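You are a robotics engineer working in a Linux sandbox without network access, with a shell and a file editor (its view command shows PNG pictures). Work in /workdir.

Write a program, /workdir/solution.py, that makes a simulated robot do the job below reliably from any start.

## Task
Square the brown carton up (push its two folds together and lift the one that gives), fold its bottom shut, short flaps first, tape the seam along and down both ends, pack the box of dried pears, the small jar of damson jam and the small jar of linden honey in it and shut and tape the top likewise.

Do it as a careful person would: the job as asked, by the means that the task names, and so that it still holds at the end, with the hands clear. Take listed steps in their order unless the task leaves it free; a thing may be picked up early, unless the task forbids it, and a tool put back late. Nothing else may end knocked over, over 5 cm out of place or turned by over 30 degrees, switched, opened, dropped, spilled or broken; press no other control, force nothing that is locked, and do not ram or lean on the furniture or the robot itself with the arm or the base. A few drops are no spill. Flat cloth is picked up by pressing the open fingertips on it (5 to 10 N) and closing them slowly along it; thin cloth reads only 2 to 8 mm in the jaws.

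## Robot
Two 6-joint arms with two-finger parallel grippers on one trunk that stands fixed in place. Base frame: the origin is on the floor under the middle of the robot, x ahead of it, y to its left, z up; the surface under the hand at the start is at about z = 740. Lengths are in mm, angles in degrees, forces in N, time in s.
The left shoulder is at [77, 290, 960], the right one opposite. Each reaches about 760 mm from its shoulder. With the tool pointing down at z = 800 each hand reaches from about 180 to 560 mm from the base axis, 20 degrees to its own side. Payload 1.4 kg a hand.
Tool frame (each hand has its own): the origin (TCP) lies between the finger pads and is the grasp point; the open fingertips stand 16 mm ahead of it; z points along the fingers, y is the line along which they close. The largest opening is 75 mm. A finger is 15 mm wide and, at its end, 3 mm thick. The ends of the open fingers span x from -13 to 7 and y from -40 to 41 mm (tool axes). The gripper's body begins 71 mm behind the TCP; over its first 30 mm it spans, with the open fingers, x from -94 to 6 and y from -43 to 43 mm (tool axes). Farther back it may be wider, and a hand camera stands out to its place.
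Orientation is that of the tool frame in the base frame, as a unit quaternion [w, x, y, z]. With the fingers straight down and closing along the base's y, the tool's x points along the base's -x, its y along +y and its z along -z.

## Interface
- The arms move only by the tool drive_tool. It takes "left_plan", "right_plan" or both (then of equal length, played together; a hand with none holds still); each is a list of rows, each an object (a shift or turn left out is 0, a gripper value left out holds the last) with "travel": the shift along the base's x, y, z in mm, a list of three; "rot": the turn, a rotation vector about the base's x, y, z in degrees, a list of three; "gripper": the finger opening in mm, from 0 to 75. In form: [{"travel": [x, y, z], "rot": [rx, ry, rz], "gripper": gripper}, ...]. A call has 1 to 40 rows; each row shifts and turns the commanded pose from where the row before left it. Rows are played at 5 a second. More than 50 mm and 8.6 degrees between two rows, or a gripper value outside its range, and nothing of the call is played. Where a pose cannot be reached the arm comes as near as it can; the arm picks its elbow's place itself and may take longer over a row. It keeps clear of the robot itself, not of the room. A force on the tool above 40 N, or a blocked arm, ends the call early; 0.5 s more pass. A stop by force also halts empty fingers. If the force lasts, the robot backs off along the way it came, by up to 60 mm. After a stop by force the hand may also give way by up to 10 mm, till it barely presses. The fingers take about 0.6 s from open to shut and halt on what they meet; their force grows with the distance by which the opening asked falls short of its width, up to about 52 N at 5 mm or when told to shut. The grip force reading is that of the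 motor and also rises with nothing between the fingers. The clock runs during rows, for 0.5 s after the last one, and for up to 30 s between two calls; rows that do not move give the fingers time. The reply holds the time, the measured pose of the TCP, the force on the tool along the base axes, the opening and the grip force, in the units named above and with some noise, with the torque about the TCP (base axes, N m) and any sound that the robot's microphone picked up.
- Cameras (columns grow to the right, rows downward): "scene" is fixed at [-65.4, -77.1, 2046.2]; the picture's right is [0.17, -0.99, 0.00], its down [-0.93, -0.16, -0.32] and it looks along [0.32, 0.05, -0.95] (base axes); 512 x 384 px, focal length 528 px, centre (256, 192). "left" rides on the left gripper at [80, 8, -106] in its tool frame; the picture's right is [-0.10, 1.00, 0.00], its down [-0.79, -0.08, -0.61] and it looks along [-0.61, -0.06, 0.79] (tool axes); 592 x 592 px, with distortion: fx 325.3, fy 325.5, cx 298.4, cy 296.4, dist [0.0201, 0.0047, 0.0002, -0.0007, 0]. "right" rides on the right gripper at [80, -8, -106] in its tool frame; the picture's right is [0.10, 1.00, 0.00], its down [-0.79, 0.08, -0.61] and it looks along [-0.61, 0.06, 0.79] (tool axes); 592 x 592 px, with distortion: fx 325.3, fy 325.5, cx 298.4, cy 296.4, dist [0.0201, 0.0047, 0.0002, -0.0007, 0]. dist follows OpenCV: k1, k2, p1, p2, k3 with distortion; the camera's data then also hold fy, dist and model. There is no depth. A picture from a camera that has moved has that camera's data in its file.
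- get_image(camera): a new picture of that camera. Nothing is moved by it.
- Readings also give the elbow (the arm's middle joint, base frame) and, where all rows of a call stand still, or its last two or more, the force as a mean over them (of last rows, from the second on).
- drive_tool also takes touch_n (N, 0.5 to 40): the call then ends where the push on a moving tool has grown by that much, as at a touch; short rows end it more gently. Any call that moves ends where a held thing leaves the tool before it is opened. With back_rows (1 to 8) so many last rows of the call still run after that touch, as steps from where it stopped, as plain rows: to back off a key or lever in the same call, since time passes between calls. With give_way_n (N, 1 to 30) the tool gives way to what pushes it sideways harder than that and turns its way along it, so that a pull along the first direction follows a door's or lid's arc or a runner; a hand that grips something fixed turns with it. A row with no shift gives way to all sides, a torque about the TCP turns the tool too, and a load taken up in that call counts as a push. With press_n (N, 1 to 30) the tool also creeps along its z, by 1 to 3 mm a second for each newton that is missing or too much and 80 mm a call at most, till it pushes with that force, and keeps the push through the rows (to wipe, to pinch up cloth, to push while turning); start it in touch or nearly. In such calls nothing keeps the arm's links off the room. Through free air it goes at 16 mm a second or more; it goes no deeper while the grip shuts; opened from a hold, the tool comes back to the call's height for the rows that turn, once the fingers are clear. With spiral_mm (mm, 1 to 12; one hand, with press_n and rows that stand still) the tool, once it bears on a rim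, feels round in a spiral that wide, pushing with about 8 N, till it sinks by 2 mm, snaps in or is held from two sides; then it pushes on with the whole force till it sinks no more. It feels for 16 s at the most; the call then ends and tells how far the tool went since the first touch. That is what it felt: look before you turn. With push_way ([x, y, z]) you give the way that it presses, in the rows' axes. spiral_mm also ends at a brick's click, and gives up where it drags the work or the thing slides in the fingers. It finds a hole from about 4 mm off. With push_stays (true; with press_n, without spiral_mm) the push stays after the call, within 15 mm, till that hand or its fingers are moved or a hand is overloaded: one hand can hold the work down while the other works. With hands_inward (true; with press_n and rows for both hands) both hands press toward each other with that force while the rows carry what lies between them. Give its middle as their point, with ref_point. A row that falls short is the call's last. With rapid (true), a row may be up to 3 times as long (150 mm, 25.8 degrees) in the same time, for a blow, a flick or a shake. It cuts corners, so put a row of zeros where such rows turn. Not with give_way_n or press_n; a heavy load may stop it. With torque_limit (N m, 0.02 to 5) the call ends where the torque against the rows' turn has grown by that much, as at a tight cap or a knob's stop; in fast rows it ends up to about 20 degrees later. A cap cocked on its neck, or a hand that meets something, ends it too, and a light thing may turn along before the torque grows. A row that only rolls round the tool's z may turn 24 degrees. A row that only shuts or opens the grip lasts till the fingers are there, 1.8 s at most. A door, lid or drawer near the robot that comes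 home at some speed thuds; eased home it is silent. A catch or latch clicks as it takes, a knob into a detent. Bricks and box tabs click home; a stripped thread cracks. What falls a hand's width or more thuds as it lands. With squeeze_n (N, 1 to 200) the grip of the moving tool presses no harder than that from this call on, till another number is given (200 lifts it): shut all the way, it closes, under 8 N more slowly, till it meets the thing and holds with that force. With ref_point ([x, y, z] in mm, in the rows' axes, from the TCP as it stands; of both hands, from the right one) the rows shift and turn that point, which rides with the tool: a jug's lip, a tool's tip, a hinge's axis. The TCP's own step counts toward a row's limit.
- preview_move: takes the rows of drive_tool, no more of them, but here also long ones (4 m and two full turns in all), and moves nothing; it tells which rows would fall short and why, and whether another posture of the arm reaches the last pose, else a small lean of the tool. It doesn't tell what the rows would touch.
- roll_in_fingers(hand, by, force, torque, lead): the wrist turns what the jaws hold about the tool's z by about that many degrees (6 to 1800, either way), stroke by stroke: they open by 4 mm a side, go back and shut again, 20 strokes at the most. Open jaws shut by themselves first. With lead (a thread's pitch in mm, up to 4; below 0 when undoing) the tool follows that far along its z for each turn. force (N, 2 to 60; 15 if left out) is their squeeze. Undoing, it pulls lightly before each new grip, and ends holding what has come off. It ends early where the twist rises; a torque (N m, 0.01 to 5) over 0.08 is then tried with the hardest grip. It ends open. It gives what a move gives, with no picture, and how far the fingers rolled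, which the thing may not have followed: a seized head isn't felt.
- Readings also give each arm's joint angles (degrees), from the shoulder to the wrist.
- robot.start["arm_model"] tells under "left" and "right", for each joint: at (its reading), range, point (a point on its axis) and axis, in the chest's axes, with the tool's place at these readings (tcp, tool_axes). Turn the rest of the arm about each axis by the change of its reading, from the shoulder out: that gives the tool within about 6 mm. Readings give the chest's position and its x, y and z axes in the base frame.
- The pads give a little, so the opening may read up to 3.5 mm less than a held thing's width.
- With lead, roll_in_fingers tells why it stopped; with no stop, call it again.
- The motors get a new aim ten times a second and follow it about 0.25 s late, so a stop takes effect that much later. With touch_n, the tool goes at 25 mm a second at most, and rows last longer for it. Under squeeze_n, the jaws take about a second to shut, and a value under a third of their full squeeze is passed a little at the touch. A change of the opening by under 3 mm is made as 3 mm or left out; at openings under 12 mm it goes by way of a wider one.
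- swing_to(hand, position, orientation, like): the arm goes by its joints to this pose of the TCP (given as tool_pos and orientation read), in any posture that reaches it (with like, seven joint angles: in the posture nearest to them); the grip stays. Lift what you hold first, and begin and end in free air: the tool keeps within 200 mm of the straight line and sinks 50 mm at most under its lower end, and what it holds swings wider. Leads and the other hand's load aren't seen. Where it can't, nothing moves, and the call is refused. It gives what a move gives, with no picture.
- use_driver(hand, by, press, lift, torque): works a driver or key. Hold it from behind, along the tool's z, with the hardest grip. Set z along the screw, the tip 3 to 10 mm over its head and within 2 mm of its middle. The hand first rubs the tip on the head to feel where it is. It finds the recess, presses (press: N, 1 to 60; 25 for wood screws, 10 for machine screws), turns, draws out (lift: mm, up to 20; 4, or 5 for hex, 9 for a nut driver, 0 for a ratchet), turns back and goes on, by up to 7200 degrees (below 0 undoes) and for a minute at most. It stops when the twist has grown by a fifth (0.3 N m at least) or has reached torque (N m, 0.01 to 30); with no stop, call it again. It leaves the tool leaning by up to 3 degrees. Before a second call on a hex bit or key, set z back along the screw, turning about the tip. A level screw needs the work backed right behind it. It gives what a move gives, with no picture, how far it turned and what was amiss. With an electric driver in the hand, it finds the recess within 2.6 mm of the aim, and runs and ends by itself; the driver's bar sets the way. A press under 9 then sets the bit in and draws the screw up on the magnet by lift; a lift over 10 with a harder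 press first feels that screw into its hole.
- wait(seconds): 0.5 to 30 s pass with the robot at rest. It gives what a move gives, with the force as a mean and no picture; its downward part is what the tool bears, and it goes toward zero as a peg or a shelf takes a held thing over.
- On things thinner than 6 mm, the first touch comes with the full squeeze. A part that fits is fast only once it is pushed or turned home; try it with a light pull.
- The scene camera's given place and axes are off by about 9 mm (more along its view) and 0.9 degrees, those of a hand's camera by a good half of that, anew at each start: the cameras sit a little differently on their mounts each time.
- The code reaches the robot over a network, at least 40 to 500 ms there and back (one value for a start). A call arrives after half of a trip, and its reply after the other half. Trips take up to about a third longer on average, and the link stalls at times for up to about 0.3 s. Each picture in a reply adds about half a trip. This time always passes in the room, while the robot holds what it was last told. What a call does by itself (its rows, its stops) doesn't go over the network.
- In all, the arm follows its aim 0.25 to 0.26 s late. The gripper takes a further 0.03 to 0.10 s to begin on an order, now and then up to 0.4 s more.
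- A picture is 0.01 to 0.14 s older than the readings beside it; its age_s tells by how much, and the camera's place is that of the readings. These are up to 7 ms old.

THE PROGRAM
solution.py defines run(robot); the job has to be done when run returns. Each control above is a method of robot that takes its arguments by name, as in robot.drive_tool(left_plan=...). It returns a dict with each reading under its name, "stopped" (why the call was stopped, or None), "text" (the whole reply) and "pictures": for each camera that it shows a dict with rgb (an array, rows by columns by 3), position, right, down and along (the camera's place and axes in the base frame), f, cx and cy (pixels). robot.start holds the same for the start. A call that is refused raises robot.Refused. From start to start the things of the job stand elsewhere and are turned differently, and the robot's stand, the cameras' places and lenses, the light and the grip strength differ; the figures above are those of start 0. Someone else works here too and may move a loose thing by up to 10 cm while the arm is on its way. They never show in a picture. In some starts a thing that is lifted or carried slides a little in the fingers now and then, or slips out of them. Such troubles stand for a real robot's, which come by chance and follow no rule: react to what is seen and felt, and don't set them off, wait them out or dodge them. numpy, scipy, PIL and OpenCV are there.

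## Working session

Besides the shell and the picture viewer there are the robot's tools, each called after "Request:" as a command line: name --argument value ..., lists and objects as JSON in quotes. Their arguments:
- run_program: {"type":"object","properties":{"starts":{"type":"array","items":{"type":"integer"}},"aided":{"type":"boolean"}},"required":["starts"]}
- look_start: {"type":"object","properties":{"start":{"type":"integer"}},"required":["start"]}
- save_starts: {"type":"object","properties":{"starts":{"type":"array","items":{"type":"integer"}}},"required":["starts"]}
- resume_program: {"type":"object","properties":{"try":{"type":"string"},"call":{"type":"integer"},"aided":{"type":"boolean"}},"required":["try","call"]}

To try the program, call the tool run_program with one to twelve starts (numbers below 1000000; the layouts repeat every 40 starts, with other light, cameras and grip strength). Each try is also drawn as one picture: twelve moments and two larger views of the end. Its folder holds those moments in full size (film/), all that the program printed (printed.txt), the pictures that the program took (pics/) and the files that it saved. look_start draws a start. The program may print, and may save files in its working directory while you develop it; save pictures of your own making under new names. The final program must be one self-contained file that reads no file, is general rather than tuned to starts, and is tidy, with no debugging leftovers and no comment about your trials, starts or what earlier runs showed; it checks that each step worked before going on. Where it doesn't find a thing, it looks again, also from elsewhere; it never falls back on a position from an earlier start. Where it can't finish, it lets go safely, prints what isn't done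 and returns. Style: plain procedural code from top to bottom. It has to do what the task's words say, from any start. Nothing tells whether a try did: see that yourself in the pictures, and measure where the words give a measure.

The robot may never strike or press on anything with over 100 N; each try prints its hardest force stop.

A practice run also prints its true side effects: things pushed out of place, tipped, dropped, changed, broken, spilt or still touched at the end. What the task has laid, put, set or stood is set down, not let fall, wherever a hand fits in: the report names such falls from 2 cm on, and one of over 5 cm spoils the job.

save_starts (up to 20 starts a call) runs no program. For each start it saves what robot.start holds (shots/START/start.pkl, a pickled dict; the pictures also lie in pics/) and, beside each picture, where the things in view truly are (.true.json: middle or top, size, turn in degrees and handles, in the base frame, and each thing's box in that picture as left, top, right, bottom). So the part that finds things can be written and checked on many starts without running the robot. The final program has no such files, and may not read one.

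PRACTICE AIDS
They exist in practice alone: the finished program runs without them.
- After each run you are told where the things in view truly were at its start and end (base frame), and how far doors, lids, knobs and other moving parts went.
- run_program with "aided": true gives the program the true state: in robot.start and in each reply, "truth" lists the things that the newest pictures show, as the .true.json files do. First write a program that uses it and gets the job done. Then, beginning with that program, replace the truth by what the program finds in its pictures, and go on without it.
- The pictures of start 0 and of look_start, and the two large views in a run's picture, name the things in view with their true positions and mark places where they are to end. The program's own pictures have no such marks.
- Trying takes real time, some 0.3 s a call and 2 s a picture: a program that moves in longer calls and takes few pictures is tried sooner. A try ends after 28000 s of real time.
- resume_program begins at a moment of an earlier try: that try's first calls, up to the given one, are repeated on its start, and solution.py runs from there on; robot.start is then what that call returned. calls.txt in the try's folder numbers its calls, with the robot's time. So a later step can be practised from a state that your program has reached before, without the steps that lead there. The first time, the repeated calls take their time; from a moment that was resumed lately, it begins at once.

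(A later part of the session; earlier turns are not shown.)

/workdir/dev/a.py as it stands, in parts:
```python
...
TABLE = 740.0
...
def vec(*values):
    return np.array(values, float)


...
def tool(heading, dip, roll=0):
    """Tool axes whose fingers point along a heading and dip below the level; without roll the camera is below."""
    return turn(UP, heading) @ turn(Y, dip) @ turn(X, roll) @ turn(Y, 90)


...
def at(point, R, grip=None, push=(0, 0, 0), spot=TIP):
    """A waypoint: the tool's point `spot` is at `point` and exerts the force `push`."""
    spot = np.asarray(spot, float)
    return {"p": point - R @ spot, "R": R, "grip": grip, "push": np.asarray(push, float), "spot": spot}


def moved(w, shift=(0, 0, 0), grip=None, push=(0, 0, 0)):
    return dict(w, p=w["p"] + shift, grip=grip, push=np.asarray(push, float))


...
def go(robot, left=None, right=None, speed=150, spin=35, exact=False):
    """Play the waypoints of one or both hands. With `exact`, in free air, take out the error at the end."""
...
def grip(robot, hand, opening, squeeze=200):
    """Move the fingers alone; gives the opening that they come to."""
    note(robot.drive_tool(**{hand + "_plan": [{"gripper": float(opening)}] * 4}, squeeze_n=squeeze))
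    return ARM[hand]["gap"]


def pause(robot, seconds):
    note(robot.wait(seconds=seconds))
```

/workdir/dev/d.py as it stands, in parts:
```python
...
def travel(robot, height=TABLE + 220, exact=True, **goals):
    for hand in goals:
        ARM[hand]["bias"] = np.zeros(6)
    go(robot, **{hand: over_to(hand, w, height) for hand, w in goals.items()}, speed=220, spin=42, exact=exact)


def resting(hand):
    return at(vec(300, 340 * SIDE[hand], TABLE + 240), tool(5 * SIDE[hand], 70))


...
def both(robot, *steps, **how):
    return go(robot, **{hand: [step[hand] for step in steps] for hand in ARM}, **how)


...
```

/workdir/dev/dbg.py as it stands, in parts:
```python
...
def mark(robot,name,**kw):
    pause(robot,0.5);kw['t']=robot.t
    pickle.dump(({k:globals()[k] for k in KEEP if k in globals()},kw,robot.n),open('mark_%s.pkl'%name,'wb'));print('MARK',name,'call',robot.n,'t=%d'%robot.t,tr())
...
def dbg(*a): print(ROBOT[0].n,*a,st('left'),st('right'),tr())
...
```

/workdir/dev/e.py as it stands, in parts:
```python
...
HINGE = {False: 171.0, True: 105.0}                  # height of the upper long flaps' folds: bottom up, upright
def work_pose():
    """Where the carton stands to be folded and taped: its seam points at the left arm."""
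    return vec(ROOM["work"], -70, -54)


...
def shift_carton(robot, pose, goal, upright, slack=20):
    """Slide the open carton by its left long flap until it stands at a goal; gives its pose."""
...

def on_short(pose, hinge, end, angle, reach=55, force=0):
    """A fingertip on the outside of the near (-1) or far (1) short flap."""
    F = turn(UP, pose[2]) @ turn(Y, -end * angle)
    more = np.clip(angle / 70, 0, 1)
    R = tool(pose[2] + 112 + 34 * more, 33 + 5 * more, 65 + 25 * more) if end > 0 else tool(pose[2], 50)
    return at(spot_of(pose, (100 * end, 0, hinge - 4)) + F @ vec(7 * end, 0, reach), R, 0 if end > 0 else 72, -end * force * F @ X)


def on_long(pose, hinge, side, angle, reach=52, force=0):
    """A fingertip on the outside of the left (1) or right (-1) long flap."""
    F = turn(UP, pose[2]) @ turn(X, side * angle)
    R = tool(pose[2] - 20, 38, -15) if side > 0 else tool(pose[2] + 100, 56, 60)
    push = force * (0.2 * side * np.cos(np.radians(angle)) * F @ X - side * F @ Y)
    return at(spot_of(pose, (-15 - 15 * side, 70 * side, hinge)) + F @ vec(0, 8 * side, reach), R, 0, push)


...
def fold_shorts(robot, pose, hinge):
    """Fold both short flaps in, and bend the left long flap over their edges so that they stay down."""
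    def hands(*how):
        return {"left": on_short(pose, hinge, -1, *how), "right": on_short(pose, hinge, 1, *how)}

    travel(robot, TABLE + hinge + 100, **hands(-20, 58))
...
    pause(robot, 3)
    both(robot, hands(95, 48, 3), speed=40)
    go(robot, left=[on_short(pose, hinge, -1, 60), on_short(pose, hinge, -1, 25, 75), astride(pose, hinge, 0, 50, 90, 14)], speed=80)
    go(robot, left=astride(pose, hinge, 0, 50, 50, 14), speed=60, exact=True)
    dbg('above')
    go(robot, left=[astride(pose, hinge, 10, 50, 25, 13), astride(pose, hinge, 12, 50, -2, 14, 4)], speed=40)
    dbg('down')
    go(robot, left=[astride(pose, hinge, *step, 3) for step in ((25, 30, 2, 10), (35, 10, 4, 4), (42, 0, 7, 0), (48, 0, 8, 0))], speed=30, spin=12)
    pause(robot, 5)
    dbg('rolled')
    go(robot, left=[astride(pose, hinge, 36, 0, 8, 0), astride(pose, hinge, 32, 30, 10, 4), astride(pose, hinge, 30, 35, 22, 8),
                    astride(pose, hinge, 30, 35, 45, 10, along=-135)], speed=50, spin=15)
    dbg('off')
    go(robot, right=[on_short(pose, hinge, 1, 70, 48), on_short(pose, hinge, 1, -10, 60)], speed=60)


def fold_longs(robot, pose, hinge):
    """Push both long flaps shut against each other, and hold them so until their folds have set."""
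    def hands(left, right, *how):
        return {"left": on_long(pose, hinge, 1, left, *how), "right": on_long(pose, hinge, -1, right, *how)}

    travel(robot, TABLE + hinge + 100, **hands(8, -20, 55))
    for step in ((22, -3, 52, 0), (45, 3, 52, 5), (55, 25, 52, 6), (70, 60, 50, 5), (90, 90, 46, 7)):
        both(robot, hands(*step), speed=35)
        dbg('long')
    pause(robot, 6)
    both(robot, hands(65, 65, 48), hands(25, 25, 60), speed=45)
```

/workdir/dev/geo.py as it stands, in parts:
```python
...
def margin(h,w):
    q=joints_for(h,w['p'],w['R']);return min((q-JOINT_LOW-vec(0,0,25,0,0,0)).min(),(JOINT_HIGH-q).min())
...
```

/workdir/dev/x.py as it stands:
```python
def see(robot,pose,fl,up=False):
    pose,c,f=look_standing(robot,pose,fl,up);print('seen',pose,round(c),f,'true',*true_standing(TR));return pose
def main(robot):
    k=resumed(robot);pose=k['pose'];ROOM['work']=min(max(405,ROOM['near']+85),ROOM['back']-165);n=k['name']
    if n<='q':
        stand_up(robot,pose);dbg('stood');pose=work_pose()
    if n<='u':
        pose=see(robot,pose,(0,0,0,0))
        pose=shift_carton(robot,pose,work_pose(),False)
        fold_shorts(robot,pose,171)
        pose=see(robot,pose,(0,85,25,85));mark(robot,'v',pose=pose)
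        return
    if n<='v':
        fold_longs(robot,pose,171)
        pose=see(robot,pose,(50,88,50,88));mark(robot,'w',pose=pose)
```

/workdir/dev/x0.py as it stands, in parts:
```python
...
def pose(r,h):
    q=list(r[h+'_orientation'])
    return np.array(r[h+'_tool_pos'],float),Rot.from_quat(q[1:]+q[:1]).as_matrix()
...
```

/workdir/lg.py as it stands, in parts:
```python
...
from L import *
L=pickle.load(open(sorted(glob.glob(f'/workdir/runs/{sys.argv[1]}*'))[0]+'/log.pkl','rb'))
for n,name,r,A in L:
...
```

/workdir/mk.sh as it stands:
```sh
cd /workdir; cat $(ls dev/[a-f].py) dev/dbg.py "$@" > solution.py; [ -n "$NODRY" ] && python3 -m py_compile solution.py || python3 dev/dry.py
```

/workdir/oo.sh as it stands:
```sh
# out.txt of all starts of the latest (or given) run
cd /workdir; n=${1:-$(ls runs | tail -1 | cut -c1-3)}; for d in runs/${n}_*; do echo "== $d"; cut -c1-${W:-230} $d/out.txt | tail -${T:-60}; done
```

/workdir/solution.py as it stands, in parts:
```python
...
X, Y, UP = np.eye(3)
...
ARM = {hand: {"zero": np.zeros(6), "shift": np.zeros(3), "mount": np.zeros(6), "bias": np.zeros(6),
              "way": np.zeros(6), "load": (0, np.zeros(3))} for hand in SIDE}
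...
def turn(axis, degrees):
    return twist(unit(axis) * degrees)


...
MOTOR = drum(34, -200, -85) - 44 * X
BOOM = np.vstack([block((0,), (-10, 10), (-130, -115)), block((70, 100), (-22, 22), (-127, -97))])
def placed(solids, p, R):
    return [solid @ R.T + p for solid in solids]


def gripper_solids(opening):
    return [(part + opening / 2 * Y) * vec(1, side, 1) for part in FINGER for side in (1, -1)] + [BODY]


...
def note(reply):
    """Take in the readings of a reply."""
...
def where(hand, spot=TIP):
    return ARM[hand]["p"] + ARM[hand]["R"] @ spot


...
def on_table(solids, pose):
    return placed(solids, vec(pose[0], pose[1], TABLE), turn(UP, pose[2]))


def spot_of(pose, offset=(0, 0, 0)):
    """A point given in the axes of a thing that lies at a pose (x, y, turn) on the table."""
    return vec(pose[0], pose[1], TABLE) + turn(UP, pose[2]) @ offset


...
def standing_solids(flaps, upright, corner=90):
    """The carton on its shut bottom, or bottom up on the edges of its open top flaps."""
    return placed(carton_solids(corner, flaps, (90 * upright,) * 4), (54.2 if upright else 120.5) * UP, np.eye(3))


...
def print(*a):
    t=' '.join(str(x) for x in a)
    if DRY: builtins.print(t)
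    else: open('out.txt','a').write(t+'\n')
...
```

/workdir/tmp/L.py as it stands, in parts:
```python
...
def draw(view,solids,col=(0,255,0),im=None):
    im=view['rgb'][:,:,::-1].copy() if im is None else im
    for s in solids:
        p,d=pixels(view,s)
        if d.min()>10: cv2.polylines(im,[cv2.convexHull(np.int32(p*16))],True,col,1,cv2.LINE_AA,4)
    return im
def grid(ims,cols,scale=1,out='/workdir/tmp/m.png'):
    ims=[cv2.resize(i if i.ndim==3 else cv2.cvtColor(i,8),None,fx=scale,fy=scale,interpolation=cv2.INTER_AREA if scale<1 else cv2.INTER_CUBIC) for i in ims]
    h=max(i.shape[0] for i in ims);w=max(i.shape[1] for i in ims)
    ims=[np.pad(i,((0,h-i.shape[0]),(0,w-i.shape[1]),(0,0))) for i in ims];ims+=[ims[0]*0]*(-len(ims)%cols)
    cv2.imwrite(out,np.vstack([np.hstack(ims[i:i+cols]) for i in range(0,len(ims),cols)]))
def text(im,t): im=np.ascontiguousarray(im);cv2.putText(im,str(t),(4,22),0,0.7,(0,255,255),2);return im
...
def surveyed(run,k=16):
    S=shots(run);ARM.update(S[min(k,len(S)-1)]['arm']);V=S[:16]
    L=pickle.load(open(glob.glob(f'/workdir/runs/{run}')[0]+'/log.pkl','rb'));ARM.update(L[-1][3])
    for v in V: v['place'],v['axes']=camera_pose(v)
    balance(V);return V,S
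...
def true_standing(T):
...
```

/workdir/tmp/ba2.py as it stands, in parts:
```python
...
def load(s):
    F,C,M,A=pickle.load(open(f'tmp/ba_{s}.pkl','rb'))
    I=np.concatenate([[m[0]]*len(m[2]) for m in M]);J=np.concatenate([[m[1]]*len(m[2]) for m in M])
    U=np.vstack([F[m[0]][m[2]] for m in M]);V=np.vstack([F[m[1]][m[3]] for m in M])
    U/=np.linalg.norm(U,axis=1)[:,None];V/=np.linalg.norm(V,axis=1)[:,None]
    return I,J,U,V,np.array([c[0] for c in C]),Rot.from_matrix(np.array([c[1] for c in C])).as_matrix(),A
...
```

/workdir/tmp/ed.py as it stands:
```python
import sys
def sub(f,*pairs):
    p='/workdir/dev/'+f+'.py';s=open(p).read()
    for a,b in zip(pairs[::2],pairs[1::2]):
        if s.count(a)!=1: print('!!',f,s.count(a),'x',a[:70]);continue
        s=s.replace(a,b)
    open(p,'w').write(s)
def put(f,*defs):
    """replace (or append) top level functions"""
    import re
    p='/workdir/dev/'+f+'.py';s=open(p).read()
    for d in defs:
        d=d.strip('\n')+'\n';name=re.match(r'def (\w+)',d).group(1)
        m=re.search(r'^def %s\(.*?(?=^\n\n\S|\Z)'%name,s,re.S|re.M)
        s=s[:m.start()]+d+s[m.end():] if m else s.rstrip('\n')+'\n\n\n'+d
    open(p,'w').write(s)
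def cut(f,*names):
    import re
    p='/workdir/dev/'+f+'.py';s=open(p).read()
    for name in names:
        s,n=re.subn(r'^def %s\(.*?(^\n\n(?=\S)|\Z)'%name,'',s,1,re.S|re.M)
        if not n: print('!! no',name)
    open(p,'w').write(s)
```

```bash
cd /workdir; ./oo.sh
```

```text
== runs/057_start4
resumed 054_start4/mark_u.pkl
seen [421.  -60.8 -49. ] 79 [-0.1  1.6 -0.1  0.2] true [418.5 -62.  -50. ] 81.03221023846726 [ 0.3 -0.   0.8  0. ] False
175 shorts L e22,-22,49 F-2,2,13 g0 R e4,-11,-19 F2,0,1 g0 C[365, -91, 861] y-10 t90 Kb-8 fb-2 lb4 rb1 Kt-3 lt1 Kw159 lw20 rw20
182 above L e7,-4,20 F-3,2,9 g50 R e2,-9,-20 F-4,2,-1 g0 C[362, -23, 862] y-25 t90 Kb-3 fb-1 lb1 rb1 ft1 Kw124 lw55 rw55
183 down L e24,-11,57 F-4,3,15 g50 R e2,-10,-20 F-4,1,0 g0 C[379, -38, 862] y-25 t90 Kb-6 fb-1 rb1 ft1 Kw120 lw59 rw59
185 rolled L e21,-2,78 F1,4,20 g0 R e3,-10,-20 F-3,0,0 g0 C[358, -42, 864] y-25 t90 Kb-3 fb-6 lb15 rb1 Kt-1 ft5 lt-1 Kw122 lw57 rw57
186 off L e18,-3,34 F2,0,6 g35 R e3,-10,-20 F-3,1,0 g0 C[305, -28, 882] y-51 t91 Kb-4 fb-1 lb3 rb1 ft1 lt4 Kw101 lw78 rw78
seen [408.  -24.5 -53.8] 83 [ -1.8  59.5   6.8 115.8] true [404.5 -36.5 -49. ] 76.81429385577523 [-1.4  1.2 -3.9  1.8] False
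MARK v call 192 t=398 C[341, -70, 861] y-49 t90 Kb-3 fb-1 lb1 rb1 ft1 lt1 Kw103 lw76 rw76
END call 192 t=398 cpu=2
```

```bash
cd /workdir/tmp && python3 - <<'E'
from ed import *
sub('e','vec(7 * end, 0, reach), R, 0, -end * force * F @ X)','vec(7 * end, 0, reach), R, 0 if end > 0 else 72, -end * force * F @ X)',
'''    both(robot, *[hands(angle, 55, force) for angle, force in ((-5, 0), (20, 5), (50, 5), (80, 4), (110, 4))], speed=40)
    dbg('shorts')
''','''    for angle, force in ((-12, 0), (0, 1), (3, 3), (20, 5), (50, 5), (80, 4), (110, 4)):
        both(robot, hands(angle, 55, force), speed=40)
        dbg('shorts',angle)
''',
'tool(pose[2] - 40, 42) if side > 0 else tool(pose[2] + 110, 42)','tool(pose[2] - 20, 38, -15) if side > 0 else tool(pose[2] + 100, 56, 60)',
'**hands(0, -22, 55))','**hands(8, -20, 55))')
E
cd ..; M=u ./mk.sh dev/x.py
```

```text
dry left [  4. -25.  77. -54.  42. -49.] [ 45.  20. 153.  79.  98.  46.] t=61
dry right [-14. -38.  65.  23.  32. -10.] [ 19.  47. 120.  81.  83.  47.] t=61
```

Request:
resume_program --try "054_start4" --call 168 --aided true

```text
start 4: the program ran to its end; ended at 403 s after 30 calls; force stops 0; side effects: parcel back bottom is still touched; picture: runs/058_start4/film.png
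truly, at the start (base frame, mm): brown carton middle [523.0, -143.0, 742.0], turned -105.0 degrees; box of dried pears middle [673.0, 13.0, 770.0], turned -91.0 degrees; brown carton inside top [480.0, -131.0, 813.0], turned -105.0 degrees; small jar of damson jam middle [579.0, 44.0, 776.0], turned 55.0 degrees; small jar of linden honey middle [430.0, 24.0, 776.0], turned -134.0 degrees; brown carton back bottom flap middle [404.0, -256.0, 751.0], turned to 0.0 degrees (shut 90.0, open 0.0); brown carton front bottom flap middle [440.0, -121.0, 742.0], turned to 0.0 degrees (shut 90.0, open 0.0); brown carton left bottom flap middle [451.0, -93.0, 748.0], turned to 0.0 degrees (shut 90.0, open 0.0); brown carton right bottom flap middle [400.0, -286.0, 744.0], turned to -0.0 degrees (shut 90.0, open 0.0); brown carton back wall middle [487.0, -278.0, 751.0], turned to 178.0 degrees (shut 90.0, open 0.0); brown carton left wall middle [531.0, -114.0, 748.0], turned to 2.0 degrees (shut 90.0, open 0.0); folded green t-shirt middle [527.0, 640.0, 771.0], turned -89.0 degrees; brown carton back top flap middle [571.0, -300.0, 751.0], turned to 0.0 degrees (shut 90.0, open 0.0); brown carton left top flap middle [611.0, -135.0, 748.0], turned to 0.0 degrees (shut 90.0, open 0.0); brown carton front top flap middle [607.0, -165.0, 742.0], turned to 0.0 degrees (shut 90.0, open 0.0); folded blue t-shirt middle [530.0, 645.0, 750.0], turned -91.0 degrees
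truly, at the end (base frame, mm): brown carton middle [474.0, 104.0, 894.0], turned 109.0 degrees; box of dried pears middle [469.0, 293.0, 770.0], turned -101.0 degrees; brown carton inside top [407.0, 124.0, 941.0], turned 109.0 degrees; brown carton left bottom flap middle [432.0, 97.0, 1016.0], turned to 7.9 degrees (shut 90.0, open 0.0); brown carton back bottom flap middle [335.0, 177.0, 955.0], turned to -0.8 degrees (shut 90.0, open 0.0); brown carton left wall middle [427.0, 38.0, 959.0], turned to 70.3 degrees (shut 90.0, open 0.0); brown carton front bottom flap middle [487.0, 163.0, 954.0], turned to -14.3 degrees (shut 90.0, open 0.0); brown carton back wall middle [331.0, 118.0, 892.0], turned to 109.7 degrees (shut 90.0, open 0.0); brown carton right bottom flap middle [383.0, 241.0, 886.0], turned to -1.3 degrees (shut 90.0, open 0.0); brown carton left top flap middle [422.0, -18.0, 898.0], turned to 1.4 degrees (shut 90.0, open 0.0); brown carton right wall middle [378.0, 185.0, 827.0], turned to 70.3 degrees (shut 90.0, open 0.0); brown carton back top flap middle [326.0, 60.0, 828.0], turned to 0.4 degrees (shut 90.0, open 0.0); brown carton front top flap middle [477.0, 47.0, 830.0], turned to -13.8 degrees (shut 90.0, open 0.0); brown carton right top flap middle [373.0, 128.0, 767.0], turned to 1.6 degrees (shut 90.0, open 0.0)
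truly, parts that move: brown carton back bottom flap turns from 90 (shut) to 0 (open) degrees: 0 at the start, -11.5 to 21.6 on the way, -0.8 at the end; brown carton front bottom flap turns from 90 (shut) to 0 (open) degrees: 0 at the start, -30.5 to 0.3 on the way, -14.3 at the end; brown carton left bottom flap turns from 90 (shut) to 0 (open) degrees: 0 at the start, -1.2 to 36.9 on the way, 7.9 at the end; brown carton right bottom flap turns from 90 (shut) to 0 (open) degrees: -0 at the start, -14.5 to 4.8 on the way, -1.3 at the end; brown carton back wall turns from 90 (shut) to 0 (open) degrees: 178 at the start, 99.5 to 178 on the way, 109.7 at the end; brown carton left wall turns from 90 (shut) to 0 (open) degrees: 2 at the start, 2 to 80.5 on the way, 70.3 at the end; brown carton back top flap turns from 90 (shut) to 0 (open) degrees: 0 at the start, -6.3 to 1.4 on the way, 0.4 at the end; brown carton left top flap turns from 90 (shut) to 0 (open) degrees: 0 at the start, -0.1 to 1.5 on the way, 1.4 at the end
```

```bash
cd /workdir; ./oo.sh
```

```text
== runs/058_start4
resumed 054_start4/mark_u.pkl
seen [420.8 -60.4 -49.1] 78 [-0.   0.5 -0.   0.6] true [418.5 -62.  -50. ] 81.03221023846726 [ 0.3 -0.   0.8  0. ] False
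175 shorts -12 L e0,0,-1 F-2,2,-1 g72 R e0,-1,1 F4,-2,1 g0 C[357, -99, 861] y-50 t90 ft1 lt1 Kw99 lw80 rw80
176 shorts 0 L e3,-1,2 F-2,4,-2 g72 R e-1,0,0 F4,-2,0 g0 C[353, -118, 861] y-40 t90 lb1 ft1 lt1 Kw99 lw80 rw80
177 shorts 3 L e4,-2,4 F-3,3,0 g72 R e-4,3,1 F-3,-1,-1 g0 C[345, -131, 861] y-32 t90 lb5 rb4 ft1 lt1 Kw103 lw77 rw77
178 shorts 20 L e8,-9,4 F-4,4,-2 g72 R e-13,10,-4 F-4,0,-1 g0 C[333, -131, 862] y-6 t90 lb2 rb4 ft1 lt1 Kw129 lw50 rw50
179 shorts 50 L e7,-12,16 F-4,4,4 g72 R e-5,2,-9 F-3,0,0 g0 C[337, -124, 861] y4 t90 Kb-1 lb2 rb4 Kt-2 lt1 Kw144 lw35 rw35
180 shorts 80 L e7,-14,27 F-1,3,11 g72 R e4,-8,-16 F-6,0,0 g0 C[338, -126, 861] y6 t90 Kb-5 fb-1 lb3 rb1 Kt-3 lt1 Kw148 lw31 rw31
181 shorts 110 L e14,-23,44 F-1,2,15 g72 R e4,-9,-17 F1,-1,2 g0 C[338, -126, 861] y8 t90 Kb-9 fb-4 lb6 rb1 Kt-6 lt1 Kw153 lw26 rw26
188 above L e2,0,1 F-1,1,2 g50 R e1,-8,-21 F-3,0,-1 g0 C[346, -34, 864] y-27 t85 Kb-6 fb-2 lb5 rb1 Kt1 lt1 Kw133 lw46 rw46
189 down L e17,-11,42 F-2,2,11 g50 R e2,-8,-20 F-4,1,-1 g0 C[350, -48, 861] y-30 t90 Kb-11 fb-6 lb11 rb1 ft1 Kw135 lw44 rw44
191 rolled L e0,-32,49 F-2,-1,14 g4 R e2,-8,-21 F-3,0,-1 g0 C[358, -17, 858] y-43 t76 Kb21 fb-30 lb36 rb-14 ft-35 Kw139 lw40 rw40
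192 off L e3,-1,3 F2,-2,0 g35 R e3,-9,-20 F-3,1,0 g0 C[300, -16, 853] y-35 t85 Kb2 fb-16 lb29 rb-1 ft-14 lt1 Kw124 lw55 rw55
seen [408.4 105.9 -89.5] 79 [ 41.1 107.  -68.7 107.1] true [402.5 111.  -71. ] 65.40844224424282 [ -0.8   7.9 -14.3  -1.3] False
MARK v call 198 t=403 C[474, 104, 894] y109 t78 fb-14 lb7 rb-1 ft-13 lt1 rt1 Kw109 lw70 rw70
END call 198 t=403 cpu=2
```

```bash
cd /workdir/tmp && cat > top.py <<'E'
# top.py run call call ... : plan + side drawings of logged hands and true carton
from L import *
run=sorted(glob.glob(f'/workdir/runs/{sys.argv[1]}*'))[0];LOG=pickle.load(open(run+'/log.pkl','rb'));T={};ims=[[],[]]
for n,name,r,A in LOG:
    for t in r.get('truth',[]): T[t['name'].replace('brown carton ','')]=t
    if str(n) in sys.argv[2:]:
        ARM.update(A);note(r);p,c,f,up=true_standing(T);print(n,p,round(c),f,where('left'),where('right'))
        if not ims[0]: W=turn(UP,p[2]);C=spot_of(p,(0,0,110 if up else 180))
        for k,ax in enumerate((np.column_stack([W[:,0],-W[:,1],-UP]),np.column_stack([W[:,0],-UP,W[:,1]]))):
            v={'rgb':np.full((360,480,3),255,np.uint8),'place':C-ax[:,2]*1e4,'axes':ax,'f':1.1e4,'centre':vec(240,180)}
            im=draw(v,on_table(standing_solids(f,up,c),p),(0,120,200))
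            for h,col in(('left',(200,0,0)),('right',(0,0,200))): im=draw(v,placed(gripper_solids(ARM[h]['gap'])+[MOTOR,BOOM],ARM[h]['p'],ARM[h]['R']),col,im)
            ims[k].append(text(im,n))
grid(ims[0]+ims[1],len(ims[0]))
E
python3 top.py 058 175 176 177; grep -n "def main" -A40 ../runs/024_start1/solution.py | cut -c1-220 | head -50
```

```text
175 [418.5 -62.  -50. ] 81 [ 0.3 -0.   0.8  0. ] [343.2  28.9 958.7] [ 498.  -151.   960.3]
176 [407.5 -71.  -40. ] 81 [0.3 0.9 0.8 1.4] [353.7  19.4 964.2] [ 489.6 -141.3  961.9]
177 [395.5 -79.5 -32. ] 78 [0.3 4.8 0.8 5.7] [356.5  16.8 966. ] [ 484.9 -136.1  963.5]
237:def main(robot):
238-    k=restore(robot,'023_start1/mark_a.pkl')
239-    def both(*ps,**kw):
240-        go(robot,left=[p['left'] for p in ps],right=[p['right'] for p in ps],**kw);print(st('left'),st('right'),tr())
241-    c=vec(435,-19.5,0);W=turn(UP,-4)
242-    def fold(t,r=55):
243-        o={}
244-        for h,s in SIDE.items():
245-            R=W@frame((0.4,-s*0.5,-0.8),-X)
246-            o[h]=at(c+W@(vec(-20,s*100,908)+turn(X,s*t)@vec(0,s*6,r)),R,0,spot=TIP)
247-        return o
248-    both(fold(60),fold(90),fold(105),fold(125),speed=40)
249-    robot.wait(seconds=20);print(tr())
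250-    both(fold(90),fold(60),fold(30,80),speed=40)
251-    robot.wait(seconds=10);print(tr())
252-    both(fold(60),fold(90),fold(105),fold(125),speed=40)
253-    robot.wait(seconds=30);robot.wait(seconds=30);print(tr())
254-    both(fold(90),fold(60),fold(30,80),speed=40)
255-    robot.wait(seconds=10);print(tr())
256-    mark(robot,'a')
257-    both(fold(60),fold(90),fold(105),fold(125),fold(140,65),speed=40)
258-    both(fold(155,70),speed=40)
259-    both(fold(125),fold(90),fold(60),fold(30,80),speed=40)
260-    mark(robot,'b')
```

View /workdir/tmp/m.png

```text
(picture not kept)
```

```bash
cd /workdir/tmp && python3 - <<'E'
from ed import *
sub('e','else tool(pose[2], 50)','else tool(pose[2], 28 + 22 * more)')
E
cd ..; M=u ./mk.sh dev/x.py
```

```text
dry left [  4. -25.  77. -54.  42. -49.] [ 45.  20. 153.  79.  98.  46.] t=61
dry right [-14. -38.  65.  23.  32. -10.] [ 19.  47. 120.  81.  83.  47.] t=61
```

Request:
resume_program --try "054_start4" --call 168 --aided true

```text
start 4: the program ran to its end; ended at 401 s after 28 calls; force stops 0; side effects: none; picture: runs/059_start4/film.png
truly, at the start (base frame, mm): brown carton middle [523.0, -143.0, 742.0], turned -105.0 degrees; box of dried pears middle [673.0, 13.0, 770.0], turned -91.0 degrees; brown carton inside top [480.0, -131.0, 813.0], turned -105.0 degrees; small jar of damson jam middle [579.0, 44.0, 776.0], turned 55.0 degrees; small jar of linden honey middle [430.0, 24.0, 776.0], turned -134.0 degrees; brown carton back bottom flap middle [404.0, -256.0, 751.0], turned to 0.0 degrees (shut 90.0, open 0.0); brown carton front bottom flap middle [440.0, -121.0, 742.0], turned to 0.0 degrees (shut 90.0, open 0.0); brown carton left bottom flap middle [451.0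, -93.0, 748.0], turned to 0.0 degrees (shut 90.0, open 0.0); brown carton right bottom flap middle [400.0, -286.0, 744.0], turned to -0.0 degrees (shut 90.0, open 0.0); brown carton back wall middle [487.0, -278.0, 751.0], turned to 178.0 degrees (shut 90.0, open 0.0); brown carton left wall middle [531.0, -114.0, 748.0], turned to 2.0 degrees (shut 90.0, open 0.0); folded green t-shirt middle [527.0, 640.0, 771.0], turned -89.0 degrees; brown carton back top flap middle [571.0, -300.0, 751.0], turned to 0.0 degrees (shut 90.0, open 0.0); brown carton left top flap middle [611.0, -135.0, 748.0], turned to 0.0 degrees (shut 90.0, open 0.0); brown carton front top flap middle [607.0, -165.0, 742.0], turned to 0.0 degrees (shut 90.0, open 0.0); folded blue t-shirt middle [530.0, 645.0, 750.0], turned -91.0 degrees
truly, at the end (base frame, mm): brown carton middle [413.0, -139.0, 861.0], turned 35.0 degrees; box of dried pears middle [469.0, 293.0, 770.0], turned -101.0 degrees; brown carton inside top [373.0, -79.0, 906.0], turned 35.0 degrees; small jar of damson jam middle [377.0, 249.0, 776.0], turned 72.0 degrees; brown carton left bottom flap middle [331.0, -124.0, 944.0], turned to 1.4 degrees (shut 90.0, open 0.0); brown carton back bottom flap middle [415.0, 4.0, 948.0], turned to 0.2 degrees (shut 90.0, open 0.0); brown carton front bottom flap middle [414.0, -139.0, 948.0], turned to -1.2 degrees (shut 90.0, open 0.0); brown carton right bottom flap middle [497.0, -10.0, 944.0], turned to 1.3 degrees (shut 90.0, open 0.0); brown carton left wall middle [330.0, -124.0, 861.0], turned to 54.0 degrees (shut 90.0, open 0.0); brown carton back wall middle [414.0, 4.0, 861.0], turned to 126.0 degrees (shut 90.0, open 0.0); brown carton right wall middle [498.0, -10.0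, 861.0], turned to 54.0 degrees (shut 90.0, open 0.0); brown carton left top flap middle [330.0, -124.0, 779.0], turned to 1.2 degrees (shut 90.0, open 0.0); brown carton back top flap middle [414.0, 5.0, 775.0], turned to -0.1 degrees (shut 90.0, open 0.0); brown carton front top flap middle [413.0, -139.0, 775.0], turned to -0.1 degrees (shut 90.0, open 0.0); brown carton right top flap middle [498.0, -10.0, 779.0], turned to -0.0 degrees (shut 90.0, open 0.0)
truly, parts that move: brown carton back bottom flap turns from 90 (shut) to 0 (open) degrees: 0 at the start, -1.5 to 0.8 on the way, 0.2 at the end; brown carton front bottom flap turns from 90 (shut) to 0 (open) degrees: 0 at the start, -2.2 to 0.3 on the way, -1.2 at the end; brown carton left bottom flap turns from 90 (shut) to 0 (open) degrees: 0 at the start, 0 to 6.3 on the way, 1.4 at the end; brown carton right bottom flap turns from 90 (shut) to 0 (open) degrees: -0 at the start, -0 to 6.4 on the way, 1.3 at the end; brown carton back wall turns from 90 (shut) to 0 (open) degrees: 178 at the start, 99.5 to 178 on the way, 126 at the end; brown carton left wall turns from 90 (shut) to 0 (open) degrees: 2 at the start, 2 to 80.5 on the way, 54 at the end; brown carton back top flap turns from 90 (shut) to 0 (open) degrees: 0 at the start, -1.6 to 0 on the way, -0.1 at the end; brown carton left top flap turns from 90 (shut) to 0 (open) degrees: 0 at the start, 0 to 1.4 on the way, 1.2 at the end
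```

```bash
cd /workdir; ./oo.sh
```

```text
== runs/059_start4
resumed 054_start4/mark_u.pkl
seen [421.2 -60.7 -49. ] 79 [-0.1  1.6 -0.1  0.2] true [418.5 -62.  -50. ] 81.03221023846726 [ 0.3 -0.   0.8  0. ] False
176 shorts -12 L e0,1,-1 F-2,3,-1 g72 R e0,2,1 F5,-2,0 g0 C[357, -99, 861] y-50 t90 ft1 lt1 Kw99 lw80 rw80
177 shorts 0 L e2,0,3 F-1,3,0 g72 R e-2,3,1 F5,-1,0 g0 C[353, -112, 861] y-41 t90 lb1 rb1 ft1 lt1 Kw99 lw80 rw80
178 shorts 3 L e4,-4,9 F-4,3,0 g72 R e-3,5,0 F-3,-1,0 g0 C[352, -116, 861] y-39 t90 lb5 rb6 ft1 lt1 Kw100 lw79 rw79
179 shorts 20 L e4,-9,11 F-3,4,-2 g72 R e-14,12,-5 F-4,0,-1 g0 C[355, -112, 861] y-5 t90 Kb-1 fb-2 lb6 rb2 lt1 Kw132 lw47 rw47
180 shorts 50 L e1,-9,2 F-1,1,2 g72 R e-6,7,-9 F-4,0,-1 g0 C[350, -130, 862] y13 t90 Kb-1 fb-1 lb1 rb1 lt1 Kw146 lw33 rw33
181 shorts 80 L e4,-13,23 F-4,4,6 g72 R e2,-4,-10 F-5,-1,1 g0 C[349, -129, 861] y13 t90 Kb-1 fb-1 lb2 rb1 Kt-1 lt1 Kw155 lw24 rw24
182 shorts 110 L e-11,7,-15 F-1,0,1 g72 R e3,-5,-14 F0,0,0 g0 C[393, -140, 862] y35 t90 Kb-1 fb-1 lb2 rb1 ft-1 lt1 Kw146 lw33 rw33
186 above L e-1,-1,2 F-1,-1,1 g50 R e0,-6,-22 F-4,0,-1 g0 C[408, -136, 863] y35 t91 fb-1 lb1 rb1 lt1 Kw129 lw50 rw50
187 down L e-17,12,-29 F0,1,2 g50 R e1,-6,-22 F-4,1,-1 g0 C[408, -136, 863] y35 t91 fb-1 lb1 rb1 lt1 Kw129 lw50 rw50
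189 rolled L e-9,8,-25 F1,-1,2 g0 R e2,-6,-21 F-2,1,-1 g0 C[408, -137, 862] y35 t90 fb-1 lb1 rb1 lt1 Kw129 lw50 rw50
190 off L e3,-2,6 F3,-1,-1 g35 R e2,-6,-22 F-3,0,-1 g0 C[409, -137, 862] y35 t90 fb-1 lb1 rb1 lt1 Kw129 lw50 rw50
seen [418.1 -63.2  34.3] 55 [ -0.2   4.8  78.5 106.7] true [ 413.5  -67.5 -145. ] 54.59933674420785 [ 0.2  1.4 -1.2  1.3] False
MARK v call 196 t=400 C[413, -139, 861] y35 t90 fb-1 lb1 rb1 lt1 Kw126 lw54 rw54
END call 196 t=400 cpu=2
```

```bash
cd /workdir/tmp && cat ../dev/geo.py | head -40; cat > t25.py <<'E'
from W import *
from scipy.spatial import ConvexHull
def dense(solids,k=7):
    o=[]
    for s in solids:
        for a,b,c in s[ConvexHull(s).simplices]:
            o+=[a+(b-a)*i/k+(c-a)*j/k for i in range(k+1) for j in range(k+1-i)]
    return np.array(o)
C=[vec(x,-70+dy,-54+da) for x in(352,438) for dy in(-15,15) for da in(-6,6)]
def w(p,end,ang,tilt,hd,d,n):
    W=turn(UP,p[2]);return at(spot_of(p,(100*end,n,167))+W@turn(Y,-end*ang)@vec(2*end,0,45),W@turn(Y,-end*tilt)@tool(hd,d))
Hd=dense(gripper_solids(16)+[BOOM,MOTOR]);so=standing_solids((0,0,0,0),False);tree=cKDTree(dense([so[1],so[7]],60))
for hand in ARM:
  for end in(1,-1):
    r=[]
    for hd in(90,-90):
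      for d in range(60,125,10):
        cl,n=max((tree.query(Hd@x['R'].T+x['p']-TABLE*UP)[0].min(),n) for n in range(-50,51,5) for x in [w((0,0,0),end,50,50,hd,d,n)])
        m=[int(min(margin(hand,moved(w(p,end,a,t,hd,d,n),u*UP)) for p in C)) for a,t,u in((0,0,45),(0,20,45),(0,35,45),(50,50,0))]
        if m[-1]>0: print(hand,end,hd,d,'n',n,'clear',int(cl),m)
E
python3 t25.py
```

```text
# offline clearance model (dev only)
exec(open('/workdir/dev/kin.py').read());exec(open('/workdir/dev/move.py').read())
np.set_printoptions(precision=1,suppress=True,linewidth=170)
X=vec(1,0,0);Y=vec(0,1,0);TIP=vec(0,0,16)
def _finger():
    P=[]
    for z in np.linspace(16,-60,12):
        x0=np.interp(z,[-60,-42,-35,16],[-95,-95,-55,-7]);th=np.interp(z,[-56,-9,16],[30,9,3])
        for x in np.linspace(x0,7,max(2,int((7-x0)/12)+1)):
            P+=[(x,0,z),(x,th,z)]
    return np.array(P)
FING=_finger()
def _body():
    P=[(x,y,z) for x in np.linspace(-94,6,8) for y in np.linspace(-43,43,7) for z in(-62,-85)]
    P+=[(-44+32*np.cos(a),32*np.sin(a),z) for a in np.linspace(0,6.28,12)[:-1] for z in np.linspace(-95,-200,8)]
    P+=[(x,0,-115) for x in np.linspace(0,80,8)]+[(85+a,b,-112+c) for a in(-15,15) for b in(-22,22) for c in(-15,15)]
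    return np.array(P)
BODY=_body()
def cloud(w,g=0,skip=0):
    f=FING[FING[:,2]<=16-skip]+vec(0,g/2,0)
    return np.vstack([f,f*vec(1,-1,1),BODY])@w['R'].T+w['p']
def boxd(P,c,R,h):
    d=np.abs((P-c)@R)-h
    return (np.linalg.norm(np.maximum(d,0),axis=1)+np.minimum(d.max(1),0)).min()
def panels(c,W,H,fl):
    "fl: angles of flaps '+s','-s','+n','-n'"
    o={}
    for k,a,b,half,L,h in(('+s',X,Y,100,68,H-4),('-s',-X,Y,100,68,H-4),('+n',Y,X,70,100,H),('-n',-Y,X,70,100,H)):
        o['w'+k]=(c+W@(a*(half+2)+UP*(h+740)/2),W@np.c_[a,b,UP],vec(2,L+3,(h-740)/2))
        if k in fl:
            t=np.radians(fl[k]);d=-a*np.sin(t)+UP*np.cos(t);n=a*np.cos(t)+UP*np.sin(t)
            o[k]=(c+W@(a*half+UP*h+35*d+2*n),W@np.c_[n,b,d],vec(2,L,35))
    return o
def clear(P,pan): return min((boxd(P,*v),k) for k,v in pan.items())
def margin(h,w):
    q=joints_for(h,w['p'],w['R']);return min((q-JOINT_LOW-vec(0,0,25,0,0,0)).min(),(JOINT_HIGH-q).min())
from scipy.spatial import cKDTree
def apart(A,B): return cKDTree(A).query(B)[0].min()
def dirn(az,el): return turn(UP,az)@turn(Y,el)@X
def tool(az,el,roll): return turn(UP,az)@turn(Y,el)@turn(X,roll)@turn(Y,90)
left 1 90 60 n 0 clear 11 [-191, -106, -40, 17]
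left 1 90 70 n -15 clear 14 [-192, -105, -37, 20]
left 1 90 80 n -30 clear 16 [-191, -104, -36, 22]
left 1 90 90 n -45 clear 18 [-190, -104, -38, 24]
left 1 90 100 n -50 clear 9 [-191, -112, -50, 26]
left 1 90 110 n -50 clear 0 [-196, -123, -65, 29]
left 1 90 120 n -40 clear 0 [-204, -140, -89, 18]
left 1 -90 60 n 0 clear 11 [-209, -130, -68, 3]
left 1 -90 70 n 15 clear 14 [-203, -121, -55, 8]
left 1 -90 80 n 30 clear 16 [-196, -112, -46, 12]
left 1 -90 90 n 45 clear 18 [-190, -104, -39, 15]
left 1 -90 100 n 50 clear 9 [-185, -103, -38, 17]
left 1 -90 110 n 50 clear 0 [-180, -103, -43, 20]
left 1 -90 120 n 40 clear 0 [-178, -108, -53, 22]
right 1 90 60 n 0 clear 11 [28, 39, 43, 34]
right 1 90 70 n -15 clear 14 [10, 23, 27, 32]
right 1 90 80 n -30 clear 16 [-24, 6, 10, 14]
right -1 90 60 n 0 clear 11 [30, 37, 39, 34]
right -1 90 70 n -15 clear 14 [13, 21, 21, 24]
right -1 90 80 n -30 clear 16 [-6, 4, 4, 4]
```

```bash
cd /workdir/tmp && python3 - <<'E'
from ed import *
sub('e','''def on_short(''','''def crease_short(robot, pose, end):
    """Bend a short bottom flap in a pinch, as a push on it would flatten the open tube again."""
    def pinch(angle, reach=44, opening=None, force=0):
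        F = turn(UP, pose[2]) @ turn(Y, -end * angle)
        return at(spot_of(pose, (100 * end, -6, HINGE[False] - 4)) + F @ vec(2 * end, 0, reach), F @ tool(90, 64), opening, -force * UP)

    travel(robot, TABLE + 280, right=pinch(0, 95, 45), left=resting("left"))
    go(robot, right=pinch(0), speed=60, exact=True)
    grip(robot, "right", 0)
    dbg('pinched')
    for angle in (8,22,38,54):
        go(robot, right=[pinch(angle, force=3)], spin=16)
        dbg(angle)
    pause(robot, 4)
    go(robot, right=[pinch(42), pinch(30)], spin=16)
    grip(robot, "right", 25)
    go(robot, right=pinch(25, 100), speed=70)
    dbg('off')


def on_short(''')
sub('x','''        pose=shift_carton(robot,pose,work_pose(),False)
''','''        for end in(1,-1):
            crease_short(robot,pose,end);pose=see(robot,pose,(0,25,0,25*(end<0)))
        mark(robot,'u3',pose=pose)
    if n<='u3':
        pose=shift_carton(robot,pose,work_pose(),False)
''')
E
cd ..; M=u ./mk.sh dev/x.py
```

```text
dry left [-12. -25.  77. -54.  42. -49.] [ 45.  20. 153.  79.  98.  46.] t=109
dry right [-14. -38.  47.   6.  29. -40.] [ 46.  47. 120.  81. 127.  47.] t=109
```

Request:
resume_program --try "054_start4" --call 168 --aided true

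```text
start 4: the program ran to its end; ended at 501 s after 80 calls; force stops 0; side effects: parcel left bottom is still touched; parcel back bottom is still touched; picture: runs/060_start4/film.png
truly, at the start (base frame, mm): brown carton middle [523.0, -143.0, 742.0], turned -105.0 degrees; box of dried pears middle [673.0, 13.0, 770.0], turned -91.0 degrees; brown carton inside top [480.0, -131.0, 813.0], turned -105.0 degrees; small jar of damson jam middle [579.0, 44.0, 776.0], turned 55.0 degrees; small jar of linden honey middle [430.0, 24.0, 776.0], turned -134.0 degrees; brown carton back bottom flap middle [404.0, -256.0, 751.0], turned to 0.0 degrees (shut 90.0, open 0.0); brown carton front bottom flap middle [440.0, -121.0, 742.0], turned to 0.0 degrees (shut 90.0, open 0.0); brown carton left bottom flap middle [451.0, -93.0, 748.0], turned to 0.0 degrees (shut 90.0, open 0.0); brown carton right bottom flap middle [400.0, -286.0, 744.0], turned to -0.0 degrees (shut 90.0, open 0.0); brown carton back wall middle [487.0, -278.0, 751.0], turned to 178.0 degrees (shut 90.0, open 0.0); brown carton left wall middle [531.0, -114.0, 748.0], turned to 2.0 degrees (shut 90.0, open 0.0); folded green t-shirt middle [527.0, 640.0, 771.0], turned -89.0 degrees; brown carton back top flap middle [571.0, -300.0, 751.0], turned to 0.0 degrees (shut 90.0, open 0.0); brown carton left top flap middle [611.0, -135.0, 748.0], turned to 0.0 degrees (shut 90.0, open 0.0); brown carton front top flap middle [607.0, -165.0, 742.0], turned to 0.0 degrees (shut 90.0, open 0.0); folded blue t-shirt middle [530.0, 645.0, 750.0], turned -91.0 degrees
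truly, at the end (base frame, mm): brown carton middle [341.0, -126.0, 1058.0], turned -31.0 degrees; box of dried pears middle [469.0, 293.0, 770.0], turned -101.0 degrees; small jar of damson jam middle [377.0, 249.0, 776.0], turned 72.0 degrees; brown carton back bottom flap middle [405.0, 31.0, 1035.0], turned to -6.5 degrees (shut 90.0, open 0.0); brown carton front top flap middle [263.0, -146.0, 1027.0], turned to 0.5 degrees (shut 90.0, open 0.0); brown carton back wall middle [327.0, 7.0, 1006.0], turned to 93.2 degrees (shut 90.0, open 0.0); brown carton left bottom flap middle [358.0, -31.0, 1113.0], turned to 72.4 degrees (shut 90.0, open 0.0); brown carton left wall middle [292.0, -34.0, 1121.0], turned to 86.8 degrees (shut 90.0, open 0.0); brown carton front bottom flap middle [419.0, -106.0, 1089.0], turned to -1.4 degrees (shut 90.0, open 0.0); brown carton back top flap middle [249.0, -13.0, 975.0], turned to -0.6 degrees (shut 90.0, open 0.0); brown carton right bottom flap middle [427.0, -60.0, 991.0], turned to 52.0 degrees (shut 90.0, open 0.0); brown carton left top flap middle [218.0, -54.0, 1091.0], turned to 1.3 degrees (shut 90.0, open 0.0); brown carton right wall middle [376.0, -84.0, 943.0], turned to 86.8 degrees (shut 90.0, open 0.0)
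truly, parts that move: brown carton back bottom flap turns from 90 (shut) to 0 (open) degrees: 0 at the start, -15.1 to 48.8 on the way, -6.5 at the end; brown carton front bottom flap turns from 90 (shut) to 0 (open) degrees: 0 at the start, -2 to 0.3 on the way, -1.4 at the end; brown carton left bottom flap turns from 90 (shut) to 0 (open) degrees: 0 at the start, -0.5 to 103.9 on the way, 72.4 at the end; brown carton right bottom flap turns from 90 (shut) to 0 (open) degrees: -0 at the start, -0 to 93.5 on the way, 52 at the end; brown carton back wall turns from 90 (shut) to 0 (open) degrees: 178 at the start, 92.7 to 178 on the way, 93.2 at the end; brown carton left wall turns from 90 (shut) to 0 (open) degrees: 2 at the start, 2 to 87.3 on the way, 86.8 at the end; brown carton back top flap turns from 90 (shut) to 0 (open) degrees: 0 at the start, -0.6 to 2.8 on the way, -0.6 at the end; brown carton left top flap turns from 90 (shut) to 0 (open) degrees: 0 at the start, 0 to 1.4 on the way, 1.3 at the end
```

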